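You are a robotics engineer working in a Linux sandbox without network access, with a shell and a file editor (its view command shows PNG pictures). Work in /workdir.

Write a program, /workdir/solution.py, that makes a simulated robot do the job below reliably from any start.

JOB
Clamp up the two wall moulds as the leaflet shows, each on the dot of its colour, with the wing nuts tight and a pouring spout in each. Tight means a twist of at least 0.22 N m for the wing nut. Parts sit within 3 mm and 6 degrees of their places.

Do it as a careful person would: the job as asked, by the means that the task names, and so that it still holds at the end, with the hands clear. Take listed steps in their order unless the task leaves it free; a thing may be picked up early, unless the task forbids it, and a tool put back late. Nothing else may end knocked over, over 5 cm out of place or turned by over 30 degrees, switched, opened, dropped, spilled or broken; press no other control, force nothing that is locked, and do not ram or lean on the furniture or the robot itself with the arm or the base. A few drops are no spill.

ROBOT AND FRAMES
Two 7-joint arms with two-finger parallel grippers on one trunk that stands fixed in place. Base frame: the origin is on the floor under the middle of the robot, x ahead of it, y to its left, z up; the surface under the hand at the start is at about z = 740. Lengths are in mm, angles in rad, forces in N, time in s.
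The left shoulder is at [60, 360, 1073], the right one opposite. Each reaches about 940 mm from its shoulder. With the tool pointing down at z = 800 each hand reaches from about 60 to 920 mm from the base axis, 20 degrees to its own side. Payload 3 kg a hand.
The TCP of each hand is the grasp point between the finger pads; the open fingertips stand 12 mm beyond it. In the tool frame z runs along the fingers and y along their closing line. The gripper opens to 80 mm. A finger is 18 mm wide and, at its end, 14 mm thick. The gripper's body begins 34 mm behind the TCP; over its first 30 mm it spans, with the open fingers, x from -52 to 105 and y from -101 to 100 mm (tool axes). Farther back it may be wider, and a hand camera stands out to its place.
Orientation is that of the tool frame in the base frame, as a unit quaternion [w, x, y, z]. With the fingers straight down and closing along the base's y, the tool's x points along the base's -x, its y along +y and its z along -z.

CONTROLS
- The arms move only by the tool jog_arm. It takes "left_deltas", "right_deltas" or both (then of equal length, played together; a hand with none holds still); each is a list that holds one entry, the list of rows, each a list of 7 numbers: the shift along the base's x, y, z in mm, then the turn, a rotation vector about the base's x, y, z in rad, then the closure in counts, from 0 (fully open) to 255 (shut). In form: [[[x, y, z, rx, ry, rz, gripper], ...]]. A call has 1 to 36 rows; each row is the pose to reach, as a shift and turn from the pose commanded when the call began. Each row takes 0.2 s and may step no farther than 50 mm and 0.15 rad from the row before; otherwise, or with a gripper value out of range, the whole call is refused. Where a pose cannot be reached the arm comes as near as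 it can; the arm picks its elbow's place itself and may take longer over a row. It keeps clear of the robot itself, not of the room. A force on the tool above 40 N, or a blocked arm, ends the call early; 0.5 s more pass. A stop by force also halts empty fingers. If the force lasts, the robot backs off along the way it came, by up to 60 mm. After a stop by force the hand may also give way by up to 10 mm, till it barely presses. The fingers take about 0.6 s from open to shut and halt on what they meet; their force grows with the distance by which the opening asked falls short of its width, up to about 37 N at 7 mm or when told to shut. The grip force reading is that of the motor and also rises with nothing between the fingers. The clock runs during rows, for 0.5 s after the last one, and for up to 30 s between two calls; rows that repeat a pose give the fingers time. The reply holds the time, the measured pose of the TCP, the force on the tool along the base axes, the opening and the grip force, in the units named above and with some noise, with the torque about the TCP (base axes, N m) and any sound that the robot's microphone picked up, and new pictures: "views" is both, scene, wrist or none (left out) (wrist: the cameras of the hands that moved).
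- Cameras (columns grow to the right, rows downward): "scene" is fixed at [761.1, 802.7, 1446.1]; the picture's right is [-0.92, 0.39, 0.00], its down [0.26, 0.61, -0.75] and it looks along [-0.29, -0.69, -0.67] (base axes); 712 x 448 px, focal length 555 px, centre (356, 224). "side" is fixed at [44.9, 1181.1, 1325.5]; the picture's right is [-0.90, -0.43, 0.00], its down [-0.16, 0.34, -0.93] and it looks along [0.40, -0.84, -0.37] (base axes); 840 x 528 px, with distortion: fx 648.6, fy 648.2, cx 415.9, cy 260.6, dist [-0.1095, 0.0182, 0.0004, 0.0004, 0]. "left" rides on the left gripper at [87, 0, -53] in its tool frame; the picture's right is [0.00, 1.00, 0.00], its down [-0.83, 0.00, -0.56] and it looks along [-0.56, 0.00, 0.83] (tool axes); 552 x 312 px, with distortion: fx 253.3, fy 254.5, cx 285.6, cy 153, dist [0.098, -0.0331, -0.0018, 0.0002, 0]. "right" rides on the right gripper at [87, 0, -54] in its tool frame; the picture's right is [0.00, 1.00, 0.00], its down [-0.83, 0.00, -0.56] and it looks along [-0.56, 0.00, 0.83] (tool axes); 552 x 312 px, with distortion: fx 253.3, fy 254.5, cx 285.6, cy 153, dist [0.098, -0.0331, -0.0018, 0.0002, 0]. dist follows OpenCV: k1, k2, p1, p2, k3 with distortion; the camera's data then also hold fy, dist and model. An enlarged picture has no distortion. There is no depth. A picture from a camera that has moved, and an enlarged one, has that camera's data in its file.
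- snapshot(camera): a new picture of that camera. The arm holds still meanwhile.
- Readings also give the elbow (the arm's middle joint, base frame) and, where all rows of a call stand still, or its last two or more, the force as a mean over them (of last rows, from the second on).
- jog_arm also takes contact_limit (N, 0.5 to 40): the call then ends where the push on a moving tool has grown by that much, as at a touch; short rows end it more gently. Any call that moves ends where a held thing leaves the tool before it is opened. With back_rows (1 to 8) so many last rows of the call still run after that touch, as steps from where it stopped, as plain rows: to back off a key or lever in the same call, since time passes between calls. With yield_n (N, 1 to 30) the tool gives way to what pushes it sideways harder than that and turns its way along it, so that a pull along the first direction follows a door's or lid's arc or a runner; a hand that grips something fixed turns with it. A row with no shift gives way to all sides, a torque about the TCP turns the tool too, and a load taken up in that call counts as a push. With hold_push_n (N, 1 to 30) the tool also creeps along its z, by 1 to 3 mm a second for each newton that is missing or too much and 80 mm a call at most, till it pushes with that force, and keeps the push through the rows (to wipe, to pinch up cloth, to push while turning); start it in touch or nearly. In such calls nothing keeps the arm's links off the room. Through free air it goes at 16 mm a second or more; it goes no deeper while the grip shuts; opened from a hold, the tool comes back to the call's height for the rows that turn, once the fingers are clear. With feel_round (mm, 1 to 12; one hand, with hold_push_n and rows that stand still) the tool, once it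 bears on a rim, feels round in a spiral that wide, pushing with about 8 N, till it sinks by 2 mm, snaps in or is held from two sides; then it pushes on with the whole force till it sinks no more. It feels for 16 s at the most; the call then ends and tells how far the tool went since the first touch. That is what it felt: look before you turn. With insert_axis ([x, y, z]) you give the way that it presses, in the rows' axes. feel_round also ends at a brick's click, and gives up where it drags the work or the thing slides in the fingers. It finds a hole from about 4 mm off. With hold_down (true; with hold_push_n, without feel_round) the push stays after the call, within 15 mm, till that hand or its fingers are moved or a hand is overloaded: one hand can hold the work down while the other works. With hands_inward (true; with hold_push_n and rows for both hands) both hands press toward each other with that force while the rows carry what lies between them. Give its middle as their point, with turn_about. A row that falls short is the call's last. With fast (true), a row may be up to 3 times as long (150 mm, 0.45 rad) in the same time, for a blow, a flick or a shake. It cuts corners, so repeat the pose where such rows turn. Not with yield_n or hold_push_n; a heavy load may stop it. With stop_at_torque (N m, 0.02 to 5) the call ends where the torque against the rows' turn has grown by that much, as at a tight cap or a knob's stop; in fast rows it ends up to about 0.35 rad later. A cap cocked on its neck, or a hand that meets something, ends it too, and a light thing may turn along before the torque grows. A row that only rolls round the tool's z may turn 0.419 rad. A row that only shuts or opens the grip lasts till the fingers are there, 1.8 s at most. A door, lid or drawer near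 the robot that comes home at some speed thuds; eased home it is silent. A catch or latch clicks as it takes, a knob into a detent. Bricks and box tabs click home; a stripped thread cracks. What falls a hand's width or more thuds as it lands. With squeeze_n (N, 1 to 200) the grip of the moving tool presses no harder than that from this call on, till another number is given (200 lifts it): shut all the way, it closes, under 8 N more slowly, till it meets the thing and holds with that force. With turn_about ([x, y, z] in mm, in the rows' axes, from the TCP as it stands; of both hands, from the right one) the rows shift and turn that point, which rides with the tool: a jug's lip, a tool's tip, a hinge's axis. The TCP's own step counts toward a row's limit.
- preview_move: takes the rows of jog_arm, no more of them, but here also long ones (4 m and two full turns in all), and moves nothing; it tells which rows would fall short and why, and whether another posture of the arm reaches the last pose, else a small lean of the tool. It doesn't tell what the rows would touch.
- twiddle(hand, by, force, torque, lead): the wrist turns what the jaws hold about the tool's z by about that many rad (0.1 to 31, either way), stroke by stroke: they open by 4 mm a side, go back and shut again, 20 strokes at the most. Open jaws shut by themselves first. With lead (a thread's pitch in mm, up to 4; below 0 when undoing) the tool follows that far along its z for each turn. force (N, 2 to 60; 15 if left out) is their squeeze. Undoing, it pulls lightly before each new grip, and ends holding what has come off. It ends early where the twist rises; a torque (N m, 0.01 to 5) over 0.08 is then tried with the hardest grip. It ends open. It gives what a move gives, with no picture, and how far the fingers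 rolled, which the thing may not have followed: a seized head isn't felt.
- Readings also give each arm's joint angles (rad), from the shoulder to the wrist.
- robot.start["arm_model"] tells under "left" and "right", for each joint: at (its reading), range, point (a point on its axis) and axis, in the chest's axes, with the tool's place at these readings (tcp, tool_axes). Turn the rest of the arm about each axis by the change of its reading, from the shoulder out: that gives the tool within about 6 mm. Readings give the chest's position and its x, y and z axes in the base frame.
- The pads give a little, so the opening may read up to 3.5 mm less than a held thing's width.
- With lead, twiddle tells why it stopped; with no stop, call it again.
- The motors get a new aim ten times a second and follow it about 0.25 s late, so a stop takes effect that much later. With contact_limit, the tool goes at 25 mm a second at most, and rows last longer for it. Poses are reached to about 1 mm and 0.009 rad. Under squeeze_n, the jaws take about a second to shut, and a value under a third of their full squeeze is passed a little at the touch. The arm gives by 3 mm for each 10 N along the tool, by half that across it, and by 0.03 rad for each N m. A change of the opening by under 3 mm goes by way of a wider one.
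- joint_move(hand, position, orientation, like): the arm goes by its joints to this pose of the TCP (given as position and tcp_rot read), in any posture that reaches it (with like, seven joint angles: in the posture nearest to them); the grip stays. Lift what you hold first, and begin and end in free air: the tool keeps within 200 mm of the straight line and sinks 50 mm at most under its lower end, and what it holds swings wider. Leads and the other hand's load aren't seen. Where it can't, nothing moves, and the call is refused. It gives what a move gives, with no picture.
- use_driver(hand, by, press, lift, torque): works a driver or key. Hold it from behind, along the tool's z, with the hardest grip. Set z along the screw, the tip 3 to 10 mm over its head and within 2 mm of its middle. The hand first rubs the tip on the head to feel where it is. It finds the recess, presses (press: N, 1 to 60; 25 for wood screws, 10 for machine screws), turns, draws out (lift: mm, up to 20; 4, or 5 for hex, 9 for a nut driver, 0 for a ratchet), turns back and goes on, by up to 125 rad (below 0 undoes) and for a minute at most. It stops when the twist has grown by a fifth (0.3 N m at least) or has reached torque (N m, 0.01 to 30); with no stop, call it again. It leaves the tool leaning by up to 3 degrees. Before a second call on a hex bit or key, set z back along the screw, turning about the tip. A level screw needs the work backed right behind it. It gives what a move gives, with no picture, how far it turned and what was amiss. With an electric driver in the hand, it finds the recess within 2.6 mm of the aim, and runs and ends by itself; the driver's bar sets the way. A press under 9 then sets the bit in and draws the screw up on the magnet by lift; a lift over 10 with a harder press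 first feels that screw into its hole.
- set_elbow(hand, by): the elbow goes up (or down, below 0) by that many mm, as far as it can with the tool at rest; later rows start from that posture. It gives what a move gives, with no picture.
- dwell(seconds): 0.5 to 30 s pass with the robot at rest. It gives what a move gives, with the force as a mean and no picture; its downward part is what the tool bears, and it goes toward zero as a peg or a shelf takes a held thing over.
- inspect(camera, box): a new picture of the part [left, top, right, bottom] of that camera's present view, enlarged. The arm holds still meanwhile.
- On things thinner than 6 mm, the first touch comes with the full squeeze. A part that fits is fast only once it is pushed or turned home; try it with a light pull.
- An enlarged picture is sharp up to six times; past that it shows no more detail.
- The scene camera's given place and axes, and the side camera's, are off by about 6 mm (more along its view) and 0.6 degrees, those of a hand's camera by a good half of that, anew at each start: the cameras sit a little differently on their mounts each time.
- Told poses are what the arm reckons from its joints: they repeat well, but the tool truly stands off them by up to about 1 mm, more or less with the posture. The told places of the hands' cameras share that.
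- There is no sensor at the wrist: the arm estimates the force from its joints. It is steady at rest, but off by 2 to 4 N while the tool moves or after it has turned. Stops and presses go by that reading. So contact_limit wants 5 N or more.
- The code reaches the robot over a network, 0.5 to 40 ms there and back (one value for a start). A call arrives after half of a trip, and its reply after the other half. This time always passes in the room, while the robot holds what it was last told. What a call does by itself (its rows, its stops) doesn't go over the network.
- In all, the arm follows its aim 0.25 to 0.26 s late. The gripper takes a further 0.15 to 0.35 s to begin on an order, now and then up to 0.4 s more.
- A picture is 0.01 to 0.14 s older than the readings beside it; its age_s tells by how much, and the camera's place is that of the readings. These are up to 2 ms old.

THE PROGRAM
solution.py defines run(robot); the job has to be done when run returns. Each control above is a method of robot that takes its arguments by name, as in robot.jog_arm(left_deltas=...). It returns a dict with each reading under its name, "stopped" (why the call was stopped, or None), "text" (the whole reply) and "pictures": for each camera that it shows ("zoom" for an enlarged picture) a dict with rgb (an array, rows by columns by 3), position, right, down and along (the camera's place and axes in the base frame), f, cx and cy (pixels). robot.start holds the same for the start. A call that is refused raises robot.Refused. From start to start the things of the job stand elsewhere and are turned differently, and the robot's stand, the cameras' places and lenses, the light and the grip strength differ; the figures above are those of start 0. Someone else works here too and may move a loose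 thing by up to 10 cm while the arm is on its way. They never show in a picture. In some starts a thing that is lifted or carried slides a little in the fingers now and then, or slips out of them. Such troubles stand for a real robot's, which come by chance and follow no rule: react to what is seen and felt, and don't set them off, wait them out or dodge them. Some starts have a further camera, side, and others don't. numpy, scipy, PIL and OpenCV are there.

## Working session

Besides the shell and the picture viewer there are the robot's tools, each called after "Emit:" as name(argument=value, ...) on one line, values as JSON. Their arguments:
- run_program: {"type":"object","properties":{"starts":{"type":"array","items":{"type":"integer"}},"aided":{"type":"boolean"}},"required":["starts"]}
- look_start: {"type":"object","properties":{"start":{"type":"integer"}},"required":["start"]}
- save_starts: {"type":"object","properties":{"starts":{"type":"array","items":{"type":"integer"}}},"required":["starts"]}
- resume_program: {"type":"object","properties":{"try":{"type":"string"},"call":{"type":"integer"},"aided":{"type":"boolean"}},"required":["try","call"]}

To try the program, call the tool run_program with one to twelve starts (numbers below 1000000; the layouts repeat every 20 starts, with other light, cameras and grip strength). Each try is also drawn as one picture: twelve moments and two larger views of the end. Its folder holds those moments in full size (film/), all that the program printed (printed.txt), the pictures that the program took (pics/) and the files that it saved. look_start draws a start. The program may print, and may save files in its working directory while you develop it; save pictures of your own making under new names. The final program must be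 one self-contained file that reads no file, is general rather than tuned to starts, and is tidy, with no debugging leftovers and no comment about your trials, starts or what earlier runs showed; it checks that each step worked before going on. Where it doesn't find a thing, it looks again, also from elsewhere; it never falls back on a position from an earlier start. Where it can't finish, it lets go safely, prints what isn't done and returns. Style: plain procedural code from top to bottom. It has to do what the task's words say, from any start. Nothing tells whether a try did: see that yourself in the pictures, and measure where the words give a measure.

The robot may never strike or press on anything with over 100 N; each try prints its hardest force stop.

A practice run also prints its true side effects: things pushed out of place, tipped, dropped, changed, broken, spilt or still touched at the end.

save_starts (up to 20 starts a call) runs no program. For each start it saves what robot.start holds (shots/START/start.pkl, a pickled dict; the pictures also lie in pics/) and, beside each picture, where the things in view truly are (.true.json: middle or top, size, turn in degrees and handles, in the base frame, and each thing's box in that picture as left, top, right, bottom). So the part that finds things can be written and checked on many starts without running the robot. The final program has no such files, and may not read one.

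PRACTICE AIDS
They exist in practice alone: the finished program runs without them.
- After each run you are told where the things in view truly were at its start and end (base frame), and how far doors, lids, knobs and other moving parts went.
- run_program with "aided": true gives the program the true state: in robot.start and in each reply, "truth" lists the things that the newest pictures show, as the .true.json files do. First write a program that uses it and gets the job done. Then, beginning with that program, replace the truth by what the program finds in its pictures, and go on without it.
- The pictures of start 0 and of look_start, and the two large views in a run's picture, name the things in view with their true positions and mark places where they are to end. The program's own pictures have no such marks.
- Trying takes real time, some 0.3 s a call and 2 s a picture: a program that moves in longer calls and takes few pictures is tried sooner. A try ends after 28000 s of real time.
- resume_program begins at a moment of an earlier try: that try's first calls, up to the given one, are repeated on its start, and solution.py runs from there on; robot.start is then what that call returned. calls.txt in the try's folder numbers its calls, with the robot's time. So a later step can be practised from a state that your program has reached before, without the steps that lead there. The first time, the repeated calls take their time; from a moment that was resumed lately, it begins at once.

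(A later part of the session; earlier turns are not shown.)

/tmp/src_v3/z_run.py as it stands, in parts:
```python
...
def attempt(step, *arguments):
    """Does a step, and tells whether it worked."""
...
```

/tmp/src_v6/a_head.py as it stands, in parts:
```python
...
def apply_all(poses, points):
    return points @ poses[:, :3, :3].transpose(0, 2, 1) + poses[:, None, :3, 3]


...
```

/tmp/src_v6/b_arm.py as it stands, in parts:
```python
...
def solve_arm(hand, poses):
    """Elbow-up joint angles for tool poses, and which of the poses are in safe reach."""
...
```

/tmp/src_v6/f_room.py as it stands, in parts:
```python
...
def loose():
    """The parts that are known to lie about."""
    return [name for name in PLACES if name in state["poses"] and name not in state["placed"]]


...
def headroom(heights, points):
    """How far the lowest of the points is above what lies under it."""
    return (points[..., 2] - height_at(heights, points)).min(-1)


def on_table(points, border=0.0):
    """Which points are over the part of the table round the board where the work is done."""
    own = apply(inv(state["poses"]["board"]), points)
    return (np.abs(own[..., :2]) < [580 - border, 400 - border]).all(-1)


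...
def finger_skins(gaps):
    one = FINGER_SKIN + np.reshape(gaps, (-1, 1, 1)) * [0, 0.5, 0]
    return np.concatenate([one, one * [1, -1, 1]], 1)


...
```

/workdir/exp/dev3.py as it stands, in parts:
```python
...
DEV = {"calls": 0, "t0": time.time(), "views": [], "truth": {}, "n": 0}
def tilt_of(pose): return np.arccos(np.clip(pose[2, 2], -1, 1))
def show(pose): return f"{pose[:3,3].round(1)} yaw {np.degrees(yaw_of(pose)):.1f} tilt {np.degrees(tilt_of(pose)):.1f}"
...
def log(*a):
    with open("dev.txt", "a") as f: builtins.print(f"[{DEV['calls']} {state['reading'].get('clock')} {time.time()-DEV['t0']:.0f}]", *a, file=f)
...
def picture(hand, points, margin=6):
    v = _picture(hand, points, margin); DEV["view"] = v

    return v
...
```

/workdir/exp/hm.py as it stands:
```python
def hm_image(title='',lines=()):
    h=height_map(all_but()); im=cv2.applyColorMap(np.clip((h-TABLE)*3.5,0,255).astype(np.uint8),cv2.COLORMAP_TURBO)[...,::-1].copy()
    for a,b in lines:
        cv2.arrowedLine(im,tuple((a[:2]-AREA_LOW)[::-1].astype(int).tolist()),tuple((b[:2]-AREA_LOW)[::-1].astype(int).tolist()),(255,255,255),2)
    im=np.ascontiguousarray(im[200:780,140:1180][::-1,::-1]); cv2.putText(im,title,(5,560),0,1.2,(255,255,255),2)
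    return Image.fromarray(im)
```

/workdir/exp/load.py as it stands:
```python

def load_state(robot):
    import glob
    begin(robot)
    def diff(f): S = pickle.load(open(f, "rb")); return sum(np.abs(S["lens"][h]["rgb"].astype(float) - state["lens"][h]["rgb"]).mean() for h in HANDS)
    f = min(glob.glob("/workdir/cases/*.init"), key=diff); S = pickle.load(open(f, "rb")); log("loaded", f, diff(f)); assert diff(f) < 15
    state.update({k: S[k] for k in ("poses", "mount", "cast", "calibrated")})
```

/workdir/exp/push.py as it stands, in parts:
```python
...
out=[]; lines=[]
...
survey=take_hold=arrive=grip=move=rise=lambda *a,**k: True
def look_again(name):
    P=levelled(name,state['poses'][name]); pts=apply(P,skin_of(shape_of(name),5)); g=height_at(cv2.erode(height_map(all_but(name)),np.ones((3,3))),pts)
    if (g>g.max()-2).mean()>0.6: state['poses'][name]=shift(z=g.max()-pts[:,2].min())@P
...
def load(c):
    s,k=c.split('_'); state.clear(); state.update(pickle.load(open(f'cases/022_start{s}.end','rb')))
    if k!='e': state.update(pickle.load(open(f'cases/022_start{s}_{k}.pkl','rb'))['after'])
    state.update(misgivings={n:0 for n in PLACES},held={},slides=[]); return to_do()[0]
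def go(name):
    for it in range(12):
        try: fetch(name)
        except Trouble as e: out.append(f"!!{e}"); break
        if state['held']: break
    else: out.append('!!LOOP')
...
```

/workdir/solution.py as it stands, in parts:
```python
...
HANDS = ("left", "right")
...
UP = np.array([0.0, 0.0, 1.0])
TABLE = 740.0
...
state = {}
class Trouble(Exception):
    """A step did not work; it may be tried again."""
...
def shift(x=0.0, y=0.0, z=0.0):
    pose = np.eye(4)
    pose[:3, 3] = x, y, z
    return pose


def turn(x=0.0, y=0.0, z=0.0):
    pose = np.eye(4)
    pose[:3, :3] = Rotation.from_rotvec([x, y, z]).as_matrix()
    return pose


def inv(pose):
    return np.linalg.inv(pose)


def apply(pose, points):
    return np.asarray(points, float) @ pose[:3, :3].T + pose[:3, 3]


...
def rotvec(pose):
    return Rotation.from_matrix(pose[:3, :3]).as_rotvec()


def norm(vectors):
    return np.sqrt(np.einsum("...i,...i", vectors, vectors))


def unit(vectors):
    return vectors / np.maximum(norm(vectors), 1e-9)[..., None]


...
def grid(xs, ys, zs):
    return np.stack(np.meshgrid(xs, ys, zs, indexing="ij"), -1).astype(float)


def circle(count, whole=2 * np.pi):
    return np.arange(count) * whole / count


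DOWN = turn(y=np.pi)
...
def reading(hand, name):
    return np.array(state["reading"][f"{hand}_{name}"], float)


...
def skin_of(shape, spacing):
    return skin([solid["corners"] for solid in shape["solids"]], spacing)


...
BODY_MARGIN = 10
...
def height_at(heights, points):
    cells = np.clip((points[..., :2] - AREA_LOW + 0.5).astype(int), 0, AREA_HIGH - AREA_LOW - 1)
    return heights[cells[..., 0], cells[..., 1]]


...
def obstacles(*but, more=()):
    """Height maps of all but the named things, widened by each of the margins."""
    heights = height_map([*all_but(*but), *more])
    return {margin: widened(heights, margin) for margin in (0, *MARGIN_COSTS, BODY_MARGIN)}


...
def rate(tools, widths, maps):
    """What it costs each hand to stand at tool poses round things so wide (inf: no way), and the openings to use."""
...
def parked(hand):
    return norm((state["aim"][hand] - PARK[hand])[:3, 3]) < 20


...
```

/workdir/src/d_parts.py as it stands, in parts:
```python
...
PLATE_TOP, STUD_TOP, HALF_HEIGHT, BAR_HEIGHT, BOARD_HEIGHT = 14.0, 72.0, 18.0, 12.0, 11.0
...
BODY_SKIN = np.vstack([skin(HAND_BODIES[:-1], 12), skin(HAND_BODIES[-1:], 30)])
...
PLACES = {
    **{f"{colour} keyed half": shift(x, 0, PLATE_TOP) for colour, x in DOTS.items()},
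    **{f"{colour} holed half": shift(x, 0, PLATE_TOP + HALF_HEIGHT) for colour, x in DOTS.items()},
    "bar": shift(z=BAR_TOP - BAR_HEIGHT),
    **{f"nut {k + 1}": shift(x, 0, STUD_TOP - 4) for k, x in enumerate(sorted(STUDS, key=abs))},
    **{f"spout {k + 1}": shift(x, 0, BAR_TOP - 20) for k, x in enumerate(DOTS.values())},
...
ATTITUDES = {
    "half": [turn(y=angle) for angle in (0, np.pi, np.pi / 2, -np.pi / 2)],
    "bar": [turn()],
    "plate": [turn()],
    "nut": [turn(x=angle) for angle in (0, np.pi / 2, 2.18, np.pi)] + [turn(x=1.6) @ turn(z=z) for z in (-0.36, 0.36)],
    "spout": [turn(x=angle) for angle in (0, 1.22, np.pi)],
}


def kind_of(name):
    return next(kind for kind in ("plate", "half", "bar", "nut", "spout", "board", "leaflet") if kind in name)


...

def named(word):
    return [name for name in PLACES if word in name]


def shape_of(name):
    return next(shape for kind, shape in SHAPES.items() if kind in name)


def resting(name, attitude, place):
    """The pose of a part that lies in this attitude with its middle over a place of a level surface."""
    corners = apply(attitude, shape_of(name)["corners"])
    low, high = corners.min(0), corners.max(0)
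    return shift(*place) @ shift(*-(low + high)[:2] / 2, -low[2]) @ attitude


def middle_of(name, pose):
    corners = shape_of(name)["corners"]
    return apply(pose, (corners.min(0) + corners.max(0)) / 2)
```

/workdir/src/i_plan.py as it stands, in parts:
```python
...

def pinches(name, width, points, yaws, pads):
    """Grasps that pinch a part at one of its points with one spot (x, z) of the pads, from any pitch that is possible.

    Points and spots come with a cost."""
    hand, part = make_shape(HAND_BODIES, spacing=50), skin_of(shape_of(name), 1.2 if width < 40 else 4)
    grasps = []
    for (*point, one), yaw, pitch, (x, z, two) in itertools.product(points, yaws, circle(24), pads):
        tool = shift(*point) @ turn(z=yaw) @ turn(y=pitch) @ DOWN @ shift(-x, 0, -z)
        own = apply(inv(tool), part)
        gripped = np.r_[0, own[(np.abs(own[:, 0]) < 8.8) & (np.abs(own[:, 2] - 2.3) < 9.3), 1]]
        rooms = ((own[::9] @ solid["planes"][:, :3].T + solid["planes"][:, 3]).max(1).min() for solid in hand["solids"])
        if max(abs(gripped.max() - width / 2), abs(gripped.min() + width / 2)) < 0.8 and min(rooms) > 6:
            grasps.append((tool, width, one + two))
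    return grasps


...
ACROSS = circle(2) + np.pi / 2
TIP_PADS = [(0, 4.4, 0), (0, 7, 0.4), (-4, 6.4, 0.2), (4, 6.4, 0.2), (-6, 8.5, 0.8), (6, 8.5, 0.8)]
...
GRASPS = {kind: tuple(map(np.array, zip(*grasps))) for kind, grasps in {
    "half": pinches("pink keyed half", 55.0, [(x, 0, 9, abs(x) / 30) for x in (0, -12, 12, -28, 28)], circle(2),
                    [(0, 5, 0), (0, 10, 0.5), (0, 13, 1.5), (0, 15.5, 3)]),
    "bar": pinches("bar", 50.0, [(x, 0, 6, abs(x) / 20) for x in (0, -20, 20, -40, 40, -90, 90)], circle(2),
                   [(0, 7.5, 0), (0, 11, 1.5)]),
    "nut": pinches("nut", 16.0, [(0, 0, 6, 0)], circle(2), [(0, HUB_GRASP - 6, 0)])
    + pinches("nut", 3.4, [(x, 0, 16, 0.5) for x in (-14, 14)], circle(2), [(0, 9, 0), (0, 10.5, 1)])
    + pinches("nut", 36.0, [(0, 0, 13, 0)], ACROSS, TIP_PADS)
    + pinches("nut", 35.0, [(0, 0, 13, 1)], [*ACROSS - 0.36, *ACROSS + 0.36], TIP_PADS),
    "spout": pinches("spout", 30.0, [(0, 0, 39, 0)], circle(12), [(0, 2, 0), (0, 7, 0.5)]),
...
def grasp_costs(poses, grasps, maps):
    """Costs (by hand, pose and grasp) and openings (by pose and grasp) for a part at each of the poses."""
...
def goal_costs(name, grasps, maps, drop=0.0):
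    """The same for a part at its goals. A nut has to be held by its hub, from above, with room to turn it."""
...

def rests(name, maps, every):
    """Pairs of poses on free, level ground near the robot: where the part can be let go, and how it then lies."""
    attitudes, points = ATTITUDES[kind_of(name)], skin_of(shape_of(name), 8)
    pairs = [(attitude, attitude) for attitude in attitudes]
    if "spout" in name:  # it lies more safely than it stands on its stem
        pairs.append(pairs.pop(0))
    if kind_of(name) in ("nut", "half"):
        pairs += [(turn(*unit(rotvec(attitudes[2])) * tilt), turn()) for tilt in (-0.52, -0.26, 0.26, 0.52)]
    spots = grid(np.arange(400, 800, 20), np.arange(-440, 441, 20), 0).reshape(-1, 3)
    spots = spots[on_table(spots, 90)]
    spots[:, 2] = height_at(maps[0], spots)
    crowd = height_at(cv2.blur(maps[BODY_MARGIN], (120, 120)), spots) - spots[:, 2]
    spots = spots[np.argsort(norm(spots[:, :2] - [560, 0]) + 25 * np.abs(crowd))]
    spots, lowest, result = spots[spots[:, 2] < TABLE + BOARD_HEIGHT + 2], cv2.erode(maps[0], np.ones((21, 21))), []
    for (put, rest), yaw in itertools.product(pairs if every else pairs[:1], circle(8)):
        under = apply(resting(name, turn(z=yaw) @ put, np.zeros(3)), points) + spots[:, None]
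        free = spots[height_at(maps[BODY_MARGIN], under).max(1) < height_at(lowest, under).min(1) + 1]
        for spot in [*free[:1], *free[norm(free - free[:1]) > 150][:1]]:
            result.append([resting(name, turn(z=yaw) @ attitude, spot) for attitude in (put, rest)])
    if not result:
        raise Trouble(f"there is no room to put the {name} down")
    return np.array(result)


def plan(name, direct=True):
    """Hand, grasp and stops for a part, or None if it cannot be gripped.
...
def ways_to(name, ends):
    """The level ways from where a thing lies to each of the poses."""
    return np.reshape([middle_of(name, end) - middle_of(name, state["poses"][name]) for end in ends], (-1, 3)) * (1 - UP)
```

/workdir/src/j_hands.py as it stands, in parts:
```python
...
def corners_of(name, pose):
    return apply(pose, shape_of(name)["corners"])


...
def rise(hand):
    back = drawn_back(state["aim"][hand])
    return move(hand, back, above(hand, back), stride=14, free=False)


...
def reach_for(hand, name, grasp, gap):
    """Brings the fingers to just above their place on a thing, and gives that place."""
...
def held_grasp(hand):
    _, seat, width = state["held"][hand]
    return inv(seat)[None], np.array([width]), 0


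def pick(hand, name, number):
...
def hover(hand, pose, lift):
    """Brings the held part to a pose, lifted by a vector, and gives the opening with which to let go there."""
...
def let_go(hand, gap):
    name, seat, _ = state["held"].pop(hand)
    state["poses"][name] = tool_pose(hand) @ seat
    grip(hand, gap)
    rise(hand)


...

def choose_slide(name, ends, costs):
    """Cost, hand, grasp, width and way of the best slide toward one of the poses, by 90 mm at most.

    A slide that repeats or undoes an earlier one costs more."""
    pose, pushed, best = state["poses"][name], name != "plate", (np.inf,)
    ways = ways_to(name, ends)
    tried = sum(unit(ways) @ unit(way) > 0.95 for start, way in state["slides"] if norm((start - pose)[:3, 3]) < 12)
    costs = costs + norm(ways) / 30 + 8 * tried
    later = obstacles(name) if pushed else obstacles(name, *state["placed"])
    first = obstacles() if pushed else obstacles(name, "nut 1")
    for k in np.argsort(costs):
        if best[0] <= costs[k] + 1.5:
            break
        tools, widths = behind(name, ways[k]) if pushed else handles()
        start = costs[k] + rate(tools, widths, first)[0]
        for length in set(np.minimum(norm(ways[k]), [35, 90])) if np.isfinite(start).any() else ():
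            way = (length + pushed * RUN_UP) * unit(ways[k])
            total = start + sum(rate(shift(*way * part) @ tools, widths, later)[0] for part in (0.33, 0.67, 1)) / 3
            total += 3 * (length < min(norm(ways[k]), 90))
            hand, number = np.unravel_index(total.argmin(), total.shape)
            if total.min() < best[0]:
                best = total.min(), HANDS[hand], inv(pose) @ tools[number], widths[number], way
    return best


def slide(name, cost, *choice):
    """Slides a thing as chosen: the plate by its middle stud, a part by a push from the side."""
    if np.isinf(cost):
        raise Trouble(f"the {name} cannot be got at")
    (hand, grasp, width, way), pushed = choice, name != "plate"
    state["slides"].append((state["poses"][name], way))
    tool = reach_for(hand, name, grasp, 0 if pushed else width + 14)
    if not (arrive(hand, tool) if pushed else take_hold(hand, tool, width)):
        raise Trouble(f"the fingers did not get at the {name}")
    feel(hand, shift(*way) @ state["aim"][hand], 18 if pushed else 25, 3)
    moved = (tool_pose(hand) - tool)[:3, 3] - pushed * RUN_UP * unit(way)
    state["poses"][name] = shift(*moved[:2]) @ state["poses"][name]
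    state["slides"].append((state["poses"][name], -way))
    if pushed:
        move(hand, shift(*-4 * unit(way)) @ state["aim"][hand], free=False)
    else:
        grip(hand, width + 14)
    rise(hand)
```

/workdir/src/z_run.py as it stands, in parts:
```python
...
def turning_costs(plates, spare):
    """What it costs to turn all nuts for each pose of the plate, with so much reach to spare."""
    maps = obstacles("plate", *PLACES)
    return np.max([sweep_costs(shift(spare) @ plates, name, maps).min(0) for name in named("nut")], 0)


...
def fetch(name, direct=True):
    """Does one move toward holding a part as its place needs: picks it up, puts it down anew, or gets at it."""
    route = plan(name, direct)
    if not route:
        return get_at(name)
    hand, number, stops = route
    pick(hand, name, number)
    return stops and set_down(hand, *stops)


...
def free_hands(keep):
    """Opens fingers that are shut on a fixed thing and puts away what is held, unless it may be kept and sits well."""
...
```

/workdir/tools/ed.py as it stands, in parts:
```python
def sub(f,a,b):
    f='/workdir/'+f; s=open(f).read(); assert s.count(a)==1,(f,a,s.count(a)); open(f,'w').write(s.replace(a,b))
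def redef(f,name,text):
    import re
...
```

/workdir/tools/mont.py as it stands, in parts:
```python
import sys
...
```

```bash
cd /workdir; cp -r src /tmp/src_v7pre; python - <<'P'
exec(open('tools/ed.py').read())
sub('src/i_plan.py','[(0, 0, 13, 1)], [*ACROSS - 0.36','[(0, 0, 13, 12)], [*ACROSS - 0.36')
sub('src/i_plan.py','pairs = [(attitude, attitude) for attitude in attitudes]','pairs = [(attitude, attitude) for attitude in attitudes if not rolls(name, attitude)]')
sub('src/d_parts.py','''def named(word):''','''def rolls(name, pose):
    """Whether the part is a nut that lies on the round side of its hub."""
    return "nut" in name and abs(pose[2, 2]) < 0.3


def named(word):''')
sub('src/j_hands.py','''def choose_slide(name, ends, costs):
    """Cost, hand, grasp, width and way of the best slide toward one of the poses, by 90 mm at most.

    A slide that repeats or undoes an earlier one costs more."""
    pose, pushed, best = state["poses"][name], name != "plate", (np.inf,)
    ways = ways_to(name, ends)
    tried = sum(unit(ways) @ unit(way) > 0.95 for start, way in state["slides"] if norm((start - pose)[:3, 3]) < 12)
    costs = costs + norm(ways) / 30 + 8 * tried
''','''def tried(pose, ways):
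    """How many earlier slides each of the ways would repeat or undo."""
    return sum(unit(ways) @ unit(way) > 0.95 for start, way in state["slides"] if norm((start - pose)[:3, 3]) < 12)


def choose_tipping(name):
    """The slide that strokes down the wings of a nut on its side, so that it comes to rest on them and rolls no more."""
    pose, width = state["poses"][name], 23.0
    frame = shift(*pose[:3, 3] + 8 * pose[2, 0] * pose[:3, 0] * (1 - UP)) @ turn(z=np.arctan2(pose[1, 2], pose[0, 2]))
    tools = np.array([frame @ shift(20.5, 0, 22) @ turn(z=yaw) @ DOWN for yaw in circle(2)])
    way = frame[:3, :3] @ [10.5, 0, -13]
    costs = rate(shift(*way) @ tools, np.full(2, width - 2), obstacles(name))[0]
    hand, number = np.unravel_index(costs.argmin(), costs.shape)
    return costs.min() if tried(pose, way) < 2 else np.inf, HANDS[hand], inv(pose) @ tools[number], width, way


def choose_slide(name, ends, costs):
    """Cost, hand, grasp, width and way of the best slide toward one of the poses, by 90 mm at most."""
    pose, pushed, best = state["poses"][name], name != "plate", (np.inf,)
    ways = ways_to(name, ends)
    costs = costs + norm(ways) / 30 + 8 * tried(pose, ways)
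''')
sub('src/j_hands.py','reach_for(hand, name, grasp, 0 if pushed else width + 14)','reach_for(hand, name, grasp, width if pushed else width + 14)')
sub('src/z_run.py','''    route = plan(name, direct)
''','''    if rolls(name, state["poses"][name]) and np.isfinite(choose_tipping(name)[0]):
        slide(name, *choose_tipping(name))
        return look_again(name)
    route = plan(name, direct)
''')
P
cat > exp/e13.py <<'P'

RNG = np.random.default_rng()
_feel = feel
def feel(hand, target, limit=8.0, pace=1.0):
    r = _feel(hand, target, limit, pace)
    if limit == 18:
        DEV["f"] = reading(hand, "wrist_force"), r; picture(hand, corners_of("nut", state["poses"][DEV["name"]]), 20)
    return r
def trial(name, k):
    P = state["poses"][name]; G = GRASPS["nut"]; roll = np.arcsin(P[2, 0])
    if not rolls(name, P):
        maps = obstacles(name)
        spot = middle_of(name, rests(name, maps, False)[0, 0]) - [0, 0, 10]
        poses = np.array([resting(name, turn(z=y) @ turn(x=a), spot + [0, 0, 3]) for y in circle(8) for a in (1.57, -1.57)])
        C = grasp_costs(P[None], G, maps)[0][:, 0] + grasp_costs(poses, G, maps)[0].min(1) + 50 * (G[1] != 36)
        h, g = np.unravel_index(C.argmin(), C.shape); hand = HANDS[h]
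        pick(hand, name, g)
        c = grasp_costs(poses, held_grasp(hand), obstacles())[0][h, :, 0] + RNG.random(len(poses)) * .5
        gap = hover(hand, poses[c.argmin()], 0 * UP); let_go(hand, gap); look_again(name)
        log("RESULT laid", f"{np.degrees(tilt_of(state['poses'][name])):.0f}")
        return
    tag = f"T tilt {np.degrees(tilt_of(P)):.0f} roll {roll:.2f} cost {choose_tipping(name)[0]:.1f}"; DEV["f"] = None
    fetch(name); Q = state["poses"][name]
    log("RESULT", tag, DEV["f"], "->", f"{np.degrees(tilt_of(Q)):.0f}", (Q - P)[:2, 3])
def back(name):
    free_hands(False)
    for h in HANDS:
        if not parked(h): rise(h)
    if name not in state["poses"] or not attempt(look_again, name): survey()
def run(robot):
    load_state(robot)
    name = DEV["name"] = min(named("nut"), key=lambda n: state["poses"][n][2, 2]); look_again(name)
    for k in range(60):
        if state["reading"]["clock"] > 480: break
        if not attempt(trial, name, k): attempt(back, name)
def print(*a): log("PRINT", *a)
P
cat src/*.py exp/dev3.py exp/load.py exp/e13.py > solution.py; export OMP_NUM_THREADS=1; cat exp/plan3.py; python - <<'P'
import pickle, numpy as np
exec(open('/workdir/exp/push.py').read().split("if __name__")[0])
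for s in (104,106,108):
    state.clear(); state.update(pickle.load(open(f'cases/023_start{s}.init','rb'))); state.update(misgivings={n:0 for n in PLACES},held={},slides=[])
    name=min(named("nut"), key=lambda n: state["poses"][n][2, 2])
    if s==104:
        c=choose_tipping(name); print(c[0],c[1],c[4]); T=state['poses'][name]@c[2]; print(T, state['poses'][name][:3,3])
        P=state['poses'][name]; state['poses'][name]=resting(name,turn(z=np.arctan2(P[1,2],P[0,2])+np.pi/2)@turn(x=2.18),middle_of(name,P)*[1,1,0]+740*UP+3*P[:3,2]*[1,1,0]); print(state['poses'][name])
    out.clear(); go(name); print(s,*out)
P
```

```text
import time
exec(open('/workdir/tools/off.py').read())
out=[]
def reach_for(hand,name,grasp,gap):
    T=state['poses'][name]@grasp; state['aim'][hand]=T; out.append(f"[SLIDE {name} {hand[0]} at {T[:3,3].round()} z {T[:3,2].round(2)} y {T[:3,1].round(2)}"); return T
def feel(hand,T,*a): out.append(f"by {(T-state['aim'][hand])[:2,3].round()}]"); state["aim"][hand]=T
def tool_pose(h): return state["aim"][h]
survey=take_hold=arrive=grip=move=rise=lambda *a,**k: True
def look_again(name):
    P=levelled(name,state['poses'][name]); pts=apply(P,skin_of(shape_of(name),5)); g=height_at(cv2.erode(height_map(all_but(name)),np.ones((3,3))),pts)
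    if (g>g.max()-2).mean()>0.6: state['poses'][name]=shift(z=g.max()-pts[:,2].min())@P
def pick(hand,name,n):
    G=GRASPS[kind_of(name)]; state['held'][hand]=name,inv(G[0][n]),G[1][n]; global T0; T0=state['poses'].pop(name)@G[0][n]
def set_down(hand,poses,onward):
    c=grasp_costs(shift(z=DROP)@poses,held_grasp(hand),obstacles())[0][HANDS.index(hand),:,0]+onward; P=poses[c.argmin()]; name,_,w=state['held'].pop(hand)
    out.append(f"[{name} {hand[0]} w{w:.0f} tilt {180-np.degrees(tilt_of(T0)):.0f} > part {np.degrees(tilt_of(P)):.0f}]")
    state['poses'][name]=settled(name,levelled(name,P))
for s in map(int,sys.argv[1:]):
    D=pickle.load(open(f'runs/{"015" if s<12 else "020"}_start{s}/log.pkl','rb')); state.clear(); state.update(D['state']); out.clear(); t0=time.time()
    state.update(misgivings={n:0 for n in PLACES},down=set(),tight=set(),slides=[])
    for name in loose(): state['poses'][name]=settled(name,state['poses'][name])
    try:
        for it in range(3):
            if np.isinf(turning_costs([state["poses"]["plate"]],4)): bring_plate_near()
    except Trouble as e: out.append(f"!!{e}")
    for name in loose():
        share_out()
        for it in range(4):
            try:
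                other=in_the_way(name); fetch(other or name,direct=other is None)
            except Trouble as e: out.append(f"!!{e}"); break
            if state['held']: break
        else: out.append('!!LOOP')
        state['held']={}
        state['placed'][name]=PLACES[name]@shift(z=-6*('nut' in name)); state['poses'][name]=state['poses']['plate']@state['placed'][name]
    print(s,f'{time.time()-t0:.0f}s',*out,flush=True)
inf left [-10.371   1.638 -13.   ]
[[   0.988   -0.156   -0.     478.195]
 [  -0.156   -0.988    0.    -301.095]
 [  -0.       0.      -1.     770.288]
 [   0.       0.       0.       1.   ]] [ 498.061 -306.902  748.288]
[[  -0.156   -0.565   -0.81   492.764]
 [  -0.988    0.089    0.128 -306.525]
 [   0.       0.82    -0.572  752.855]
 [   0.       0.       0.       1.   ]]
104 PICK nut 2
106 PICK nut 3
108 PICK nut 3
```

```bash
cd /workdir; export OMP_NUM_THREADS=1; python - <<'P'
import pickle, numpy as np
exec(open('/workdir/exp/push.py').read().split("if __name__")[0])
s=104
state.clear(); state.update(pickle.load(open(f'cases/023_start{s}.init','rb'))); state.update(misgivings={n:0 for n in PLACES},held={},slides=[])
for n,P in state['poses'].items(): print(n,show(P))
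name='nut 2'
# feasible pitches on open ground
state['poses']={k:v for k,v in state['poses'].items() if k in('board','leaflet')}
maps=obstacles(); G=GRASPS['nut']
ang=np.degrees(np.arctan2(-G[0][:,1,2],-G[0][:,2,2])).round()
for tilt in (125,90,45,38,30,15,0):
    poses=np.array([resting(name,turn(z=y)@turn(x=np.radians(tilt)),(600,-100,751)) for y in circle(8)])
    c=grasp_costs(poses,G,maps)[0].min((0,1))
    print(tilt,{a:round(c[(ang==a)&(G[1]==36)].min(),1) for a in sorted(set(ang[(G[1]==36)&np.isfinite(c)]))})
P
```

```text
board [654.63 -54.96 740.  ] yaw -90.02 tilt 0.00
plate [694.98 -54.42 750.54] yaw -90.11 tilt 0.15
leaflet [843.77 -12.97 740.  ] yaw -89.49 tilt 0.00
pink holed half [669.35 297.22 747.82] yaw 59.21 tilt 8.91
pink keyed half [463.4   77.33 745.78] yaw 64.82 tilt 11.84
blue holed half [ 587.72 -415.21  746.61] yaw 89.72 tilt 8.79
blue keyed half [ 693.94 -273.6   751.  ] yaw 15.31 tilt 0.00
bar [589.94 -54.12 763.  ] yaw 89.91 tilt 0.00
spout 1 [577.08 304.31 740.  ] yaw -0.00 tilt 0.00
spout 2 [787.32  97.62 751.  ] yaw -0.00 tilt 0.00
nut 1 [521.01 -81.47 751.  ] yaw 139.68 tilt 0.00
nut 2 [ 498.06 -306.9   748.29] yaw -98.34 tilt 91.67
nut 3 [ 694.15 -411.42  740.  ] yaw 62.48 tilt 0.00
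125 {np.float64(90.0): np.float64(1.6), np.float64(105.0): np.float64(1.4), np.float64(120.0): np.float64(1.1), np.float64(135.0): np.float64(1.2), np.float64(150.0): np.float64(1.5), np.float64(165.0): np.float64(1.7)}
90 {np.float64(45.0): np.float64(1.2), np.float64(60.0): np.float64(0.9), np.float64(75.0): np.float64(0.7), np.float64(90.0): np.float64(0.2), np.float64(105.0): np.float64(0.7), np.float64(120.0): np.float64(1.0), np.float64(135.0): np.float64(1.2)}
45 {np.float64(0.0): np.float64(1.0), np.float64(15.0): np.float64(0.7), np.float64(30.0): np.float64(0.5), np.float64(45.0): np.float64(0.2), np.float64(60.0): np.float64(0.5), np.float64(75.0): np.float64(0.8), np.float64(90.0): np.float64(1.0)}
38 {np.float64(-15.0): np.float64(1.3), np.float64(0.0): np.float64(0.9), np.float64(15.0): np.float64(0.6), np.float64(30.0): np.float64(0.4), np.float64(45.0): np.float64(0.4), np.float64(60.0): np.float64(0.6), np.float64(75.0): np.float64(0.9), np.float64(90.0): np.float64(1.3)}
30 {np.float64(-15.0): np.float64(1.0), np.float64(-0.0): np.float64(0.7), np.float64(15.0): np.float64(0.5), np.float64(30.0): np.float64(0.2), np.float64(45.0): np.float64(0.5), np.float64(60.0): np.float64(0.8), np.float64(75.0): np.float64(1.0)}
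15 {np.float64(-30.0): np.float64(1.0), np.float64(-15.0): np.float64(0.7), np.float64(-0.0): np.float64(0.5), np.float64(15.0): np.float64(0.2), np.float64(30.0): np.float64(0.5), np.float64(45.0): np.float64(0.7), np.float64(60.0): np.float64(1.0)}
0 {np.float64(-45.0): np.float64(1.0), np.float64(-30.0): np.float64(0.7), np.float64(-15.0): np.float64(0.5), np.float64(-0.0): np.float64(0.2), np.float64(15.0): np.float64(0.5), np.float64(30.0): np.float64(0.7), np.float64(45.0): np.float64(1.0)}
```

```bash
cd /workdir; export OMP_NUM_THREADS=1; head -5 tools/off.py; python - <<'P'
import pickle, numpy as np
exec(open('/workdir/exp/push.py').read().split("if __name")[0])
s=104
state.clear(); state.update(pickle.load(open(f'cases/023_start{s}.init','rb'))); state.update(misgivings={n:0 for n in PLACES},held={},slides=[])
name='nut 2'; c=choose_tipping(name); T=(shift(*c[4])@state['poses'][name]@c[2])[None]; maps=obstacles(name)
body=apply_all(T,BODY_SKIN); print(headroom(maps[10],body), on_table(body).all(), headroom(maps[1],apply_all(T,finger_skins(23))))
for h in HANDS: print(solve_arm(h,T), solve_arm(h,T@turn(z=np.pi)))
print(rate(T,np.array([21.]),maps))
P
```

```text
import sys,pickle,numpy as np,cv2,glob,json
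sys.path.insert(0,'/workdir/tools')
from mont import mont
from PIL import Image
np.set_printoptions(precision=3,suppress=True,linewidth=170)
[38.288] True [4.888]
(array([[ 1.017,  1.191,  0.   ,  0.981, -0.   ,  0.969, -2.281]]), array([ True])) (array([[ 1.017,  1.191,  0.   ,  0.981, -0.   ,  0.969,  0.86 ]]), array([ True]))
(array([[ 0.148,  0.378,  0.   ,  2.637, -0.   ,  0.25 , -2.835]]), array([False])) (array([[ 0.148,  0.378,  0.   ,  2.637, -0.   ,  0.25 ,  0.307]]), array([False]))
(array([[inf],
       [inf]]), array([33.]))
```

```bash
cd /workdir; export OMP_NUM_THREADS=1; python - <<'P'
exec(open('tools/ed.py').read())
redef('src/j_hands.py','choose_tipping','''
def choose_tipping(name):
    """The slide that strokes down the wings of a nut on its side, so that it comes to rest on them and rolls no more."""
    pose, width = state["poses"][name], 23.0
    frame = shift(*pose[:3, 3] + 8 * pose[2, 0] * pose[:3, 0] * (1 - UP)) @ turn(z=np.arctan2(pose[1, 2], pose[0, 2]))
    tools = np.array([frame @ shift(11.3, 0, 9.6) @ turn(y=-lean) @ shift(9.2 * np.sign(lean), 0, 12.4) @ turn(z=yaw) @ DOWN
                      for lean in (0.1, 0.35, 0.6, -0.7) for yaw in circle(2)])
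    way = frame[:3, :3] @ [10.5, 0, -13]
    costs = rate(shift(*way) @ tools, np.full(len(tools), width - 2), obstacles(name))[0]
    hand, number = np.unravel_index(costs.argmin(), costs.shape)
    return costs.min() if tried(pose, way) < 2 else np.inf, HANDS[hand], inv(pose) @ tools[number], width, way
''')
sub('src/i_plan.py','def pinches(name, width, points, yaws, pads):','def pinches(name, width, points, yaws, pads, pitches=24):')
sub('src/i_plan.py','yaws, circle(24), pads)','yaws, circle(pitches), pads)')
sub('src/i_plan.py','ACROSS, TIP_PADS)','ACROSS, TIP_PADS, 36)')
P
cat src/*.py > solution.py; python - <<'P'
import pickle, numpy as np
exec(open('/workdir/exp/push.py').read().split("if __name")[0])
for s in (104,106,108):
    state.clear(); state.update(pickle.load(open(f'cases/023_start{s}.init','rb'))); state.update(misgivings={n:0 for n in PLACES},held={},slides=[])
    name=min(named("nut"), key=lambda n: state["poses"][n][2, 2])
    if s==104:
        c=choose_tipping(name); print(c[0],c[1],c[4]); T=state['poses'][name]@c[2]; print(T, state['poses'][name][:3,3])
        P=state['poses'][name]; state['poses'][name]=resting(name,turn(z=np.arctan2(P[1,2],P[0,2])+np.pi/2)@turn(x=2.18),middle_of(name,P)*[1,1,0]+740*UP+3*P[:3,2]*[1,1,0]); print(state['poses'][name])
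    out.clear(); go(name); print(s,*out)
state['poses']={k:v for k,v in state['poses'].items() if k in('board','leaflet')}
maps=obstacles(); G=GRASPS['nut']; print(len(G[0]))
ang=np.degrees(np.arctan2(-G[0][:,1,2],-G[0][:,2,2])).round()
for tilt in (125,35,33,30):
    poses=np.array([resting(name,turn(z=y)@turn(x=np.radians(tilt)),(600,-100,751)) for y in circle(8)])
    c=grasp_costs(poses,G,maps)[0].min((0,1))
    print(tilt,{int(a):float(round(c[(ang==a)&(G[1]==36)].min(),1)) for a in sorted(set(ang[(G[1]==36)&np.isfinite(c)]))})
P
```

```text
0.24814806193811667 right [-10.371   1.638 -13.   ]
[[   0.983   -0.156   -0.099  479.463]
 [  -0.155   -0.988    0.016 -301.295]
 [  -0.1      0.      -0.995  771.144]
 [   0.       0.       0.       1.   ]] [ 498.061 -306.902  748.288]
[[  -0.156   -0.565   -0.81   492.764]
 [  -0.988    0.089    0.128 -306.525]
 [   0.       0.82    -0.572  752.855]
 [   0.       0.       0.       1.   ]]
104 PICK nut 2
106 PICK nut 3
108 PICK nut 3
972
125 {80: 1.8, 90: 1.7, 100: 1.5, 110: 1.3, 120: 1.1, 130: 1.1, 140: 1.3, 150: 1.5, 160: 1.7, 170: 1.8}
35 {-20: 2.0, -10: 1.0, 0: 0.9, 10: 0.7, 20: 0.5, 30: 0.3, 40: 0.3, 50: 0.5, 60: 0.7, 70: 0.9, 80: 1.0, 90: 2.0}
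33 {-20: 1.4, -10: 1.0, 0: 0.8, 10: 0.7, 20: 0.5, 30: 0.3, 40: 0.4, 50: 0.5, 60: 0.7, 70: 0.9, 80: 1.1}
30 {-20: 1.1, -10: 0.9, 0: 0.8, 10: 0.6, 20: 0.4, 30: 0.2, 40: 0.4, 50: 0.6, 60: 0.8, 70: 0.9, 80: 1.1}
```

```bash
cd /workdir; export OMP_NUM_THREADS=1; sed -n 5,12p tools/off.py; python - <<'P'
import pickle, numpy as np
exec(open('/workdir/exp/push.py').read().split("if __name")[0])
for s in (106,):
    state.clear(); state.update(pickle.load(open(f'cases/023_start{s}.init','rb'))); state.update(misgivings={n:0 for n in PLACES},held={},slides=[])
    name=min(named("nut"), key=lambda n: state["poses"][n][2, 2])
    maps, grasps = obstacles(name), GRASPS['nut']
    here = grasp_costs(state["poses"][name][None], grasps, maps)[0][:, 0]
    onward = goal_costs(name, grasps, obstacles(*loose()))[0].min(1)
    print(here.min(), onward.min(), turning_costs([state['poses']['plate']],0))
P
```

```text
np.set_printoptions(precision=3,suppress=True,linewidth=170)
for f in sorted(glob.glob('/workdir/src/*.py')): exec(compile(open(f).read(),f,'exec'))
state['mount']={h:MOUNT.copy() for h in HANDS}
def logview(l):
    state['reading']=l['r']; v=make_view(l['hand'],l['pic']); v['tag']=l['tag']; return v
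def overlay(view,things,sc=2,others=()):
    im=cv2.resize(view['rgb'],None,fx=sc,fy=sc,interpolation=cv2.INTER_CUBIC)
    for shape,pose in things:
0.9955354652948951 0.48776492207442473 [0.323]
```

```bash
cd /workdir; export OMP_NUM_THREADS=1; python - <<'P'
import pickle, numpy as np
exec(open('/workdir/exp/push.py').read().split("if __name")[0])
for s in (106,):
    state.clear(); state.update(pickle.load(open(f'cases/023_start{s}.init','rb'))); state.update(misgivings={n:0 for n in PLACES},held={},slides=[])
    name=min(named("nut"), key=lambda n: state["poses"][n][2, 2])
    maps, G = obstacles(name), GRASPS['nut']
    ang=np.degrees(np.arctan2(-G[0][:,1,2],-G[0][:,2,2])).round()
    here = grasp_costs(state["poses"][name][None], G, maps)[0][:, 0]
    def d(c): return {int(a):float(round(c[(ang==a)&(G[1]==36)].min(),1)) for a in sorted(set(ang[(G[1]==36)&np.isfinite(c)]))}
    print(d(here[0]),d(here[1]))
    pairs=rests(name,maps,True); t=np.degrees([tilt_of(p) for p in pairs[:,0]]).round(); print(sorted(set(t)))
    put=grasp_costs(pairs[:,0],G,maps)[0]
    for tt in sorted(set(t)): print(tt,d(put[0][t==tt].min(0)),d(put[1][t==tt].min(0)))
    r=plan(name); print(r[0],G[1][r[1]],ang[r[1]],r[2] is None)
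P
```

```text
{} {80: 1.7, 90: 1.5, 100: 1.3, 110: 1.2, 120: 1.0, 130: 1.0, 140: 1.2, 150: 1.4, 160: 1.6}
[np.float64(0.0), np.float64(15.0), np.float64(30.0), np.float64(125.0), np.float64(180.0)]
0.0 {-50: 2.0, -40: 1.1, -30: 0.8, -20: 0.7, -10: 0.5, 0: 0.3, 10: 0.5, 20: 0.7, 30: 0.8, 40: 1.1, 50: 2.0} {-50: 1.3, -40: 0.9, -30: 0.8, -20: 0.6, -10: 0.4, 0: 0.3, 10: 0.4, 20: 0.6, 30: 0.8, 40: 0.9, 50: 1.3}
15.0 {-60: 1.3, -50: 0.9, -40: 0.7, -30: 0.6, -20: 0.4, -10: 0.4, 0: 0.6, 10: 0.4, 20: 0.4, 30: 0.6, 40: 0.7, 50: 0.9, 60: 1.3} {-70: 2.0, -60: 1.0, -50: 0.8, -40: 0.7, -30: 0.5, -20: 0.3, -10: 0.3, 0: 0.5, 10: 0.3, 20: 0.3, 30: 0.5, 40: 0.7, 50: 0.8, 60: 1.0, 70: 2.0}
30.0 {-80: 2.0, -70: 1.0, -60: 0.8, -50: 0.7, -40: 0.5, -30: 0.3, -20: 0.5, -10: 0.7, 0: 0.8, 10: 0.7, 20: 0.5, 30: 0.3, 40: 0.5, 50: 0.7, 60: 0.8, 70: 1.0, 80: 2.0} {-80: 1.3, -70: 0.9, -60: 0.8, -50: 0.6, -40: 0.4, -30: 0.3, -20: 0.4, -10: 0.6, 0: 0.8, 10: 0.6, 20: 0.4, 30: 0.3, 40: 0.4, 50: 0.6, 60: 0.8, 70: 0.9, 80: 1.3}
125.0 {90: 1.7, 100: 1.5, 110: 1.4, 120: 1.2, 130: 1.2, 140: 1.4, 150: 1.6, 160: 1.7} {90: 1.6, 100: 1.5, 110: 1.3, 120: 1.1, 130: 1.1, 140: 1.3, 150: 1.5, 160: 1.6}
180.0 {-180: 0.5, -170: 0.7, -160: 1.5, -150: 1.6, -140: 1.8, 140: 1.8, 150: 1.6, 160: 1.5, 170: 0.7, 180: 0.5} {-180: 0.5, -170: 0.6, -160: 1.4, -150: 1.6, -140: 1.7, 140: 1.7, 150: 1.6, 160: 1.4, 170: 0.6, 180: 0.5}
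right 36.0 120.0 True
```

```bash
cd /workdir; export OMP_NUM_THREADS=1; python - <<'P'
import pickle, numpy as np
exec(open('/workdir/exp/push.py').read().split("if __name")[0])
for s in (106,):
    state.clear(); state.update(pickle.load(open(f'cases/023_start{s}.init','rb'))); state.update(misgivings={n:0 for n in PLACES},held={},slides=[])
    name=min(named("nut"), key=lambda n: state["poses"][n][2, 2])
    maps, G = obstacles(name), GRASPS['nut']
    onward = goal_costs(name, G, obstacles(*loose()))[0].min(1)
    print(np.argwhere(np.isfinite(onward)), onward[np.isfinite(onward)])
    pairs=rests(name,maps,True)
    take=grasp_costs(pairs[:,1],G,maps)[0]
    print(take[:,:,np.isfinite(onward).any(0)].min((0,2)))
    print(pairs[:16,1,:3,3])
    print(G[0][0])
P
```

```text
[[ 1  0]
 [ 1 24]] [0.488 0.488]
[3.269 0.339 3.27  0.34  0.289 0.339 3.268 0.338 3.269 0.339 3.27  0.34  0.289 0.339 3.268 0.338   inf   inf   inf   inf   inf   inf   inf   inf   inf   inf   inf   inf
   inf   inf   inf   inf   inf   inf   inf   inf   inf   inf   inf   inf   inf   inf   inf   inf   inf   inf   inf   inf 3.269 0.339 0.59  0.34  0.289 0.339 3.268 0.338
 3.269 0.339 3.27  0.34  0.289 0.339 0.588 0.338 3.269 0.339 3.27  0.34  0.289 0.339 3.268 0.338 3.269 0.339 3.27  0.34  0.289 0.339 3.268 0.338 3.269 0.339 3.27  0.34
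 0.289 0.339 3.268 0.338 3.269 0.339 3.27  0.34  0.289 0.339 3.268 0.338 3.269 0.339 3.27  0.34  0.289 0.339 3.268 0.338 3.269 0.339 3.27  0.34  0.289 0.339 3.268 0.338]
[[620. -60. 751.]
 [420. -80. 740.]
 [620. -60. 751.]
 [420. -80. 740.]
 [580. -20. 751.]
 [420. -80. 740.]
 [620. -60. 751.]
 [420. -80. 740.]
 [620. -60. 751.]
 [420. -80. 740.]
 [620. -60. 751.]
 [420. -80. 740.]
 [580. -20. 751.]
 [420. -80. 740.]
 [620. -60. 751.]
 [420. -80. 740.]]
[[-1.  0.  0. -0.]
 [ 0.  1.  0.  0.]
 [-0.  0. -1. 15.]
 [ 0.  0.  0.  1.]]
```

```bash
cd /workdir; export OMP_NUM_THREADS=1; grep -h RESULT runs/025*/dev.txt runs/024*/dev.txt | cut -c1-170; python - <<'P'
exec(open('tools/ed.py').read())
redef('src/i_plan.py','rests','''
def rests(name, maps, every):
    """Pairs of poses on free, level ground near the robot: where the part can be let go, and how it then lies."""
    attitudes, points = ATTITUDES[kind_of(name)], skin_of(shape_of(name), 8)
    ways = [(attitude, 0, attitude) for attitude in attitudes if not rolls(name, attitude)]
    if "spout" in name:  # it lies more safely than it stands on its stem
        ways.append(ways.pop(0))
    for (tilt, fall), side in itertools.product(RIGHTING.get(kind_of(name), ()), (-1, 1)):
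        ways.append((turn(*unit(rotvec(attitudes[2])) * side * tilt), fall, turn()))
    spots = grid(np.arange(400, 800, 20), np.arange(-440, 441, 20), 0).reshape(-1, 3)
    spots = spots[on_table(spots, 90)]
    spots[:, 2] = height_at(maps[0], spots)
    crowd = height_at(cv2.blur(maps[BODY_MARGIN], (120, 120)), spots) - spots[:, 2]
    spots = spots[np.argsort(norm(spots[:, :2] - [560, 0]) + 25 * np.abs(crowd))]
    spots, lowest, result = spots[spots[:, 2] < TABLE + BOARD_HEIGHT + 2], cv2.erode(maps[0], np.ones((21, 21))), []
    for (put, fall, rest), yaw in itertools.product(ways if every else ways[:1], circle(8)):
        put, rest = (resting(name, turn(z=yaw) @ attitude, np.zeros(3)) for attitude in (put, rest))
        under = apply(put, points) + spots[:, None]
        free = spots[height_at(maps[BODY_MARGIN], under).max(1) < height_at(lowest, under).min(1) + 1]
        for spot in [*free[:1], *free[norm(free - free[:1]) > 150][:1]]:
            result.append([shift(*spot + fall * UP) @ put, shift(*spot) @ rest])
    if not result:
        raise Trouble(f"there is no room to put the {name} down")
    return np.array(result)
''')
sub('src/d_parts.py','''    "spout": [turn(x=angle) for angle in (0, 1.22, np.pi)],
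}
''','''    "spout": [turn(x=angle) for angle in (0, 1.22, np.pi)],
}
# Tilts from which a part rights itself when it is let go, each with the gap to the ground that the hand needs then.
RIGHTING = {"half": ((0.26, 0), (0.52, 0)), "nut": ((0.26, 0), (0.52, 0), (0.67, 16))}
''')
P
cat src/*.py > solution.py; python - <<'P'
import pickle, numpy as np
exec(open('/workdir/exp/push.py').read().split("if __name")[0])
for s in (104,106,108):
    state.clear(); state.update(pickle.load(open(f'cases/023_start{s}.init','rb'))); state.update(misgivings={n:0 for n in PLACES},held={},slides=[])
    name=min(named("nut"), key=lambda n: state["poses"][n][2, 2])
    if s==104:
        P=state['poses'][name]; state['poses'][name]=resting(name,turn(z=np.arctan2(P[1,2],P[0,2])+np.pi/2)@turn(x=2.18),middle_of(name,P)*[1,1,0]+740*UP+3*P[:3,2]*[1,1,0])
    t0=time.time(); out.clear(); go(name); print(s,*out,time.time()-t0)
P
```

```text
[15 48.2 72] RESULT T tilt 92 roll -0.36 w35 c1.2 pitch 13 sq 8 [33.9] the nut 2 has slipped from the fingers
[134 313.4 487] RESULT T tilt 92 roll -0.36 w35 c1.2 pitch 13 sq 16 [42.8] the fingers did not get hold of the nut 2
[29 68.7 114] RESULT T tilt 125 roll -0.00 w36 c0.8 pitch 20 sq 4 skew 0.02 [35.5, 35.5] ok 92
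[230 484.1 771] RESULT T tilt 180 roll -0.00 w16 c0.0 pitch 0 sq 4 [] the nut 2 is no longer where it was
[292 589.5 904] RESULT T tilt 92 roll 0.36 w35 c1.0 pitch 2 sq 16 [] the nut 2 is no longer where it was
[303 633.4 975] RESULT T tilt 92 roll 0.36 w35 c1.0 pitch 2 sq 4 [] the nut 2 is no longer where it was
[314 679.6 1051] RESULT T tilt 92 roll 0.36 w35 c1.0 pitch 2 sq 8 [] the nut 2 is no longer where it was
[325 721.9 1115] RESULT T tilt 92 roll 0.36 w35 c1.0 pitch 2 sq 16 [] the nut 2 is no longer where it was
[336 765.3 1177] RESULT T tilt 92 roll 0.36 w35 c1.0 pitch 2 sq 4 [] the nut 2 is no longer where it was
[348 805.1 1236] RESULT T tilt 92 roll 0.36 w35 c1.0 pitch 2 sq 8 [] the nut 2 is no longer where it was
[360 853.6 1315] RESULT T tilt 92 roll 0.36 w35 c1.0 pitch 2 sq 16 [] the nut 2 is no longer where it was
[372 899.6 1384] RESULT T tilt 92 roll 0.36 w35 c1.0 pitch 2 sq 4 [] the nut 2 is no longer where it was
104 PICK nut 2 [nut 2 r w36 tilt 5 > part 125] PICK nut 2 [nut 2 l w36 tilt 45 > part 38] PICK nut 2 52.85091686248779
106 PICK nut 3 [nut 3 r w36 tilt 45 > part 38] PICK nut 3 21.68481993675232
108 PICK nut 3 [nut 3 r w36 tilt 5 > part 125] PICK nut 3 [nut 3 r w36 tilt 45 > part 38] PICK nut 3 55.8929557800293
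```

```bash
cd /workdir; grep -n "accept\|REJECT\|PRINT" runs/025_start104/dev.txt | sed -n 8,60p | cut -c1-200; ls runs/025_start104 | head -80 | tr '\n' ' '
```

```text
14:[50 116.2 171] accept refit_plate plate [694.1 -54.8 750.7] yaw -90.1 tilt 0.6 q 0.54/3006 ERR [-0.5  0.2 -0.3] -0.1 0.6
15:[55 126.5 191] REJECT find_small_parts nut 2 [ 498.2 -311.   748.3] yaw -79.7 tilt 91.1 q 0.45/517 ERR [-0.7  0.3  0.1] -2.7 1.1
16:[59 136.5 214] REJECT find_small_parts nut 2 [ 478.5 -320.7  746.1] yaw 91.5 tilt 78.7 q 0.27/384 ERR [-0.7 -8.3  0. ] -11.5 -11.3
17:[63 151.2 237] REJECT find_small_parts nut 2 [ 502.3 -297.8  740.1] yaw 97.0 tilt 14.0 q 0.25/477 ERR [11.8  8.3  1.8] 16.0 -76.0
18:[68 166.1 266] REJECT find_small_parts nut 2 [498.1 265.7 745.6] yaw 90.2 tilt 71.8 q 0.40/328 ERR [-13.4 347.7 -12.2] -49.8 71.8
19:[72 180.1 291] REJECT find_small_parts nut 2 [642.  268.4 750.3] yaw -136.8 tilt 100.5 q 0.14/87 ERR [114.  357.4 -12.6] 83.2 100.5
21:[78 198.5 314] REJECT find_small_parts nut 2 [ 531.8 -226.2  760.6] yaw -2.4 tilt 99.5 q 0.19/460 ERR [44.  69.9 10.9] -83.4 9.5
24:[84 210.0 335] REJECT find_small_parts nut 2 [503.   34.1 758. ] yaw 87.5 tilt 75.9 q 0.23/375 ERR [ -8.3 115.9  -0.6] -52.5 75.9
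25:[84 210.0 335] PRINT Setback: 'nut 2'
32:[110 245.6 384] accept find_plate plate [694.7 -54.2 750.4] yaw -90.1 tilt 0.2 q 0.53/3926 ERR [-0.2  0.8 -0.6] -0.1 0.2
33:[114 253.5 394] accept refit_plate plate [694.  -54.8 750.7] yaw -90.1 tilt 0.6 q 0.55/3005 ERR [-0.7  0.3 -0.3] -0.1 0.6
35:[119 260.5 404] accept look_again spout 1 [577.4 304.3 740.1] yaw -0.0 tilt 0.3 q 0.96/416 ERR [-0.6  0.4  0.1] 46.0 0.3
36:[124 268.2 425] accept find_small_parts nut 2 [ 498.4 -310.3  747.8] yaw -78.5 tilt 89.4 q 0.56/527 ERR [-0.4  0.7 -0.1] -1.5 -0.6
37:[128 303.6 472] accept last_look nut 2 [ 499.4 -310.2  747.9] yaw -77.6 tilt 90.1 q 0.79/225 ERR [ 0.6  0.6 -0.1] -0.6 0.1
38:[130 305.8 476] accept last_look nut 2 [ 499.5 -310.3  747.4] yaw -77.6 tilt 90.2 q 0.88/193 ERR [ 0.7  0.5 -0.6] -0.6 0.2
41:[134 313.4 487] PRINT Setback: the fingers did not get hold of the nut 2
43:[141 327.8 509] REJECT look_again nut 2 [ 503.3 -328.   754.3] yaw -96.0 tilt 115.4 q 0.26/406 ERR [  0.3 -18.9  -3. ] 60.0 60.4
44:[141 327.8 509] PRINT Setback: the nut 2 is not where it was left
45:[160 354.6 553] accept find_plate plate [694.8 -54.4 750.5] yaw -90.0 tilt 0.3 q 0.51/3929 ERR [-0.   0.5 -0.5] -0.0 0.3
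46:[164 363.3 565] accept refit_plate plate [694.4 -54.9 750.6] yaw -90.1 tilt 0.6 q 0.55/3006 ERR [-0.3  0.3 -0.4] -0.1 0.6
48:[170 374.7 589] accept find_small_parts nut 2 [ 493.2 -308.7  753.7] yaw 82.4 tilt 124.2 q 0.54/418 ERR [ 7.5  0.  -4.9] 58.4 69.2
calls.txt dev.txt film film.png joints.txt o0005_nut_2.jpg o0009_nut_2.jpg o0011_nut_2.jpg o0026_nut_2.jpg o0046_plate.jpg o0050_plate.jpg o0055_nut_2.jpg o0059_nut_2.jpg o0063_nut_2.jpg o0068_nut_2.jpg o0072_nut_2.jpg o0078_nut_2.jpg o0084_nut_2.jpg o0110_plate.jpg o0114_plate.jpg o0119_spout_1.jpg o0124_nut_2.jpg o0128_nut_2.jpg o0130_nut_2.jpg o0141_nut_2.jpg o0160_plate.jpg o0164_plate.jpg o0170_nut_2.jpg pics printed.txt solution.py 
```

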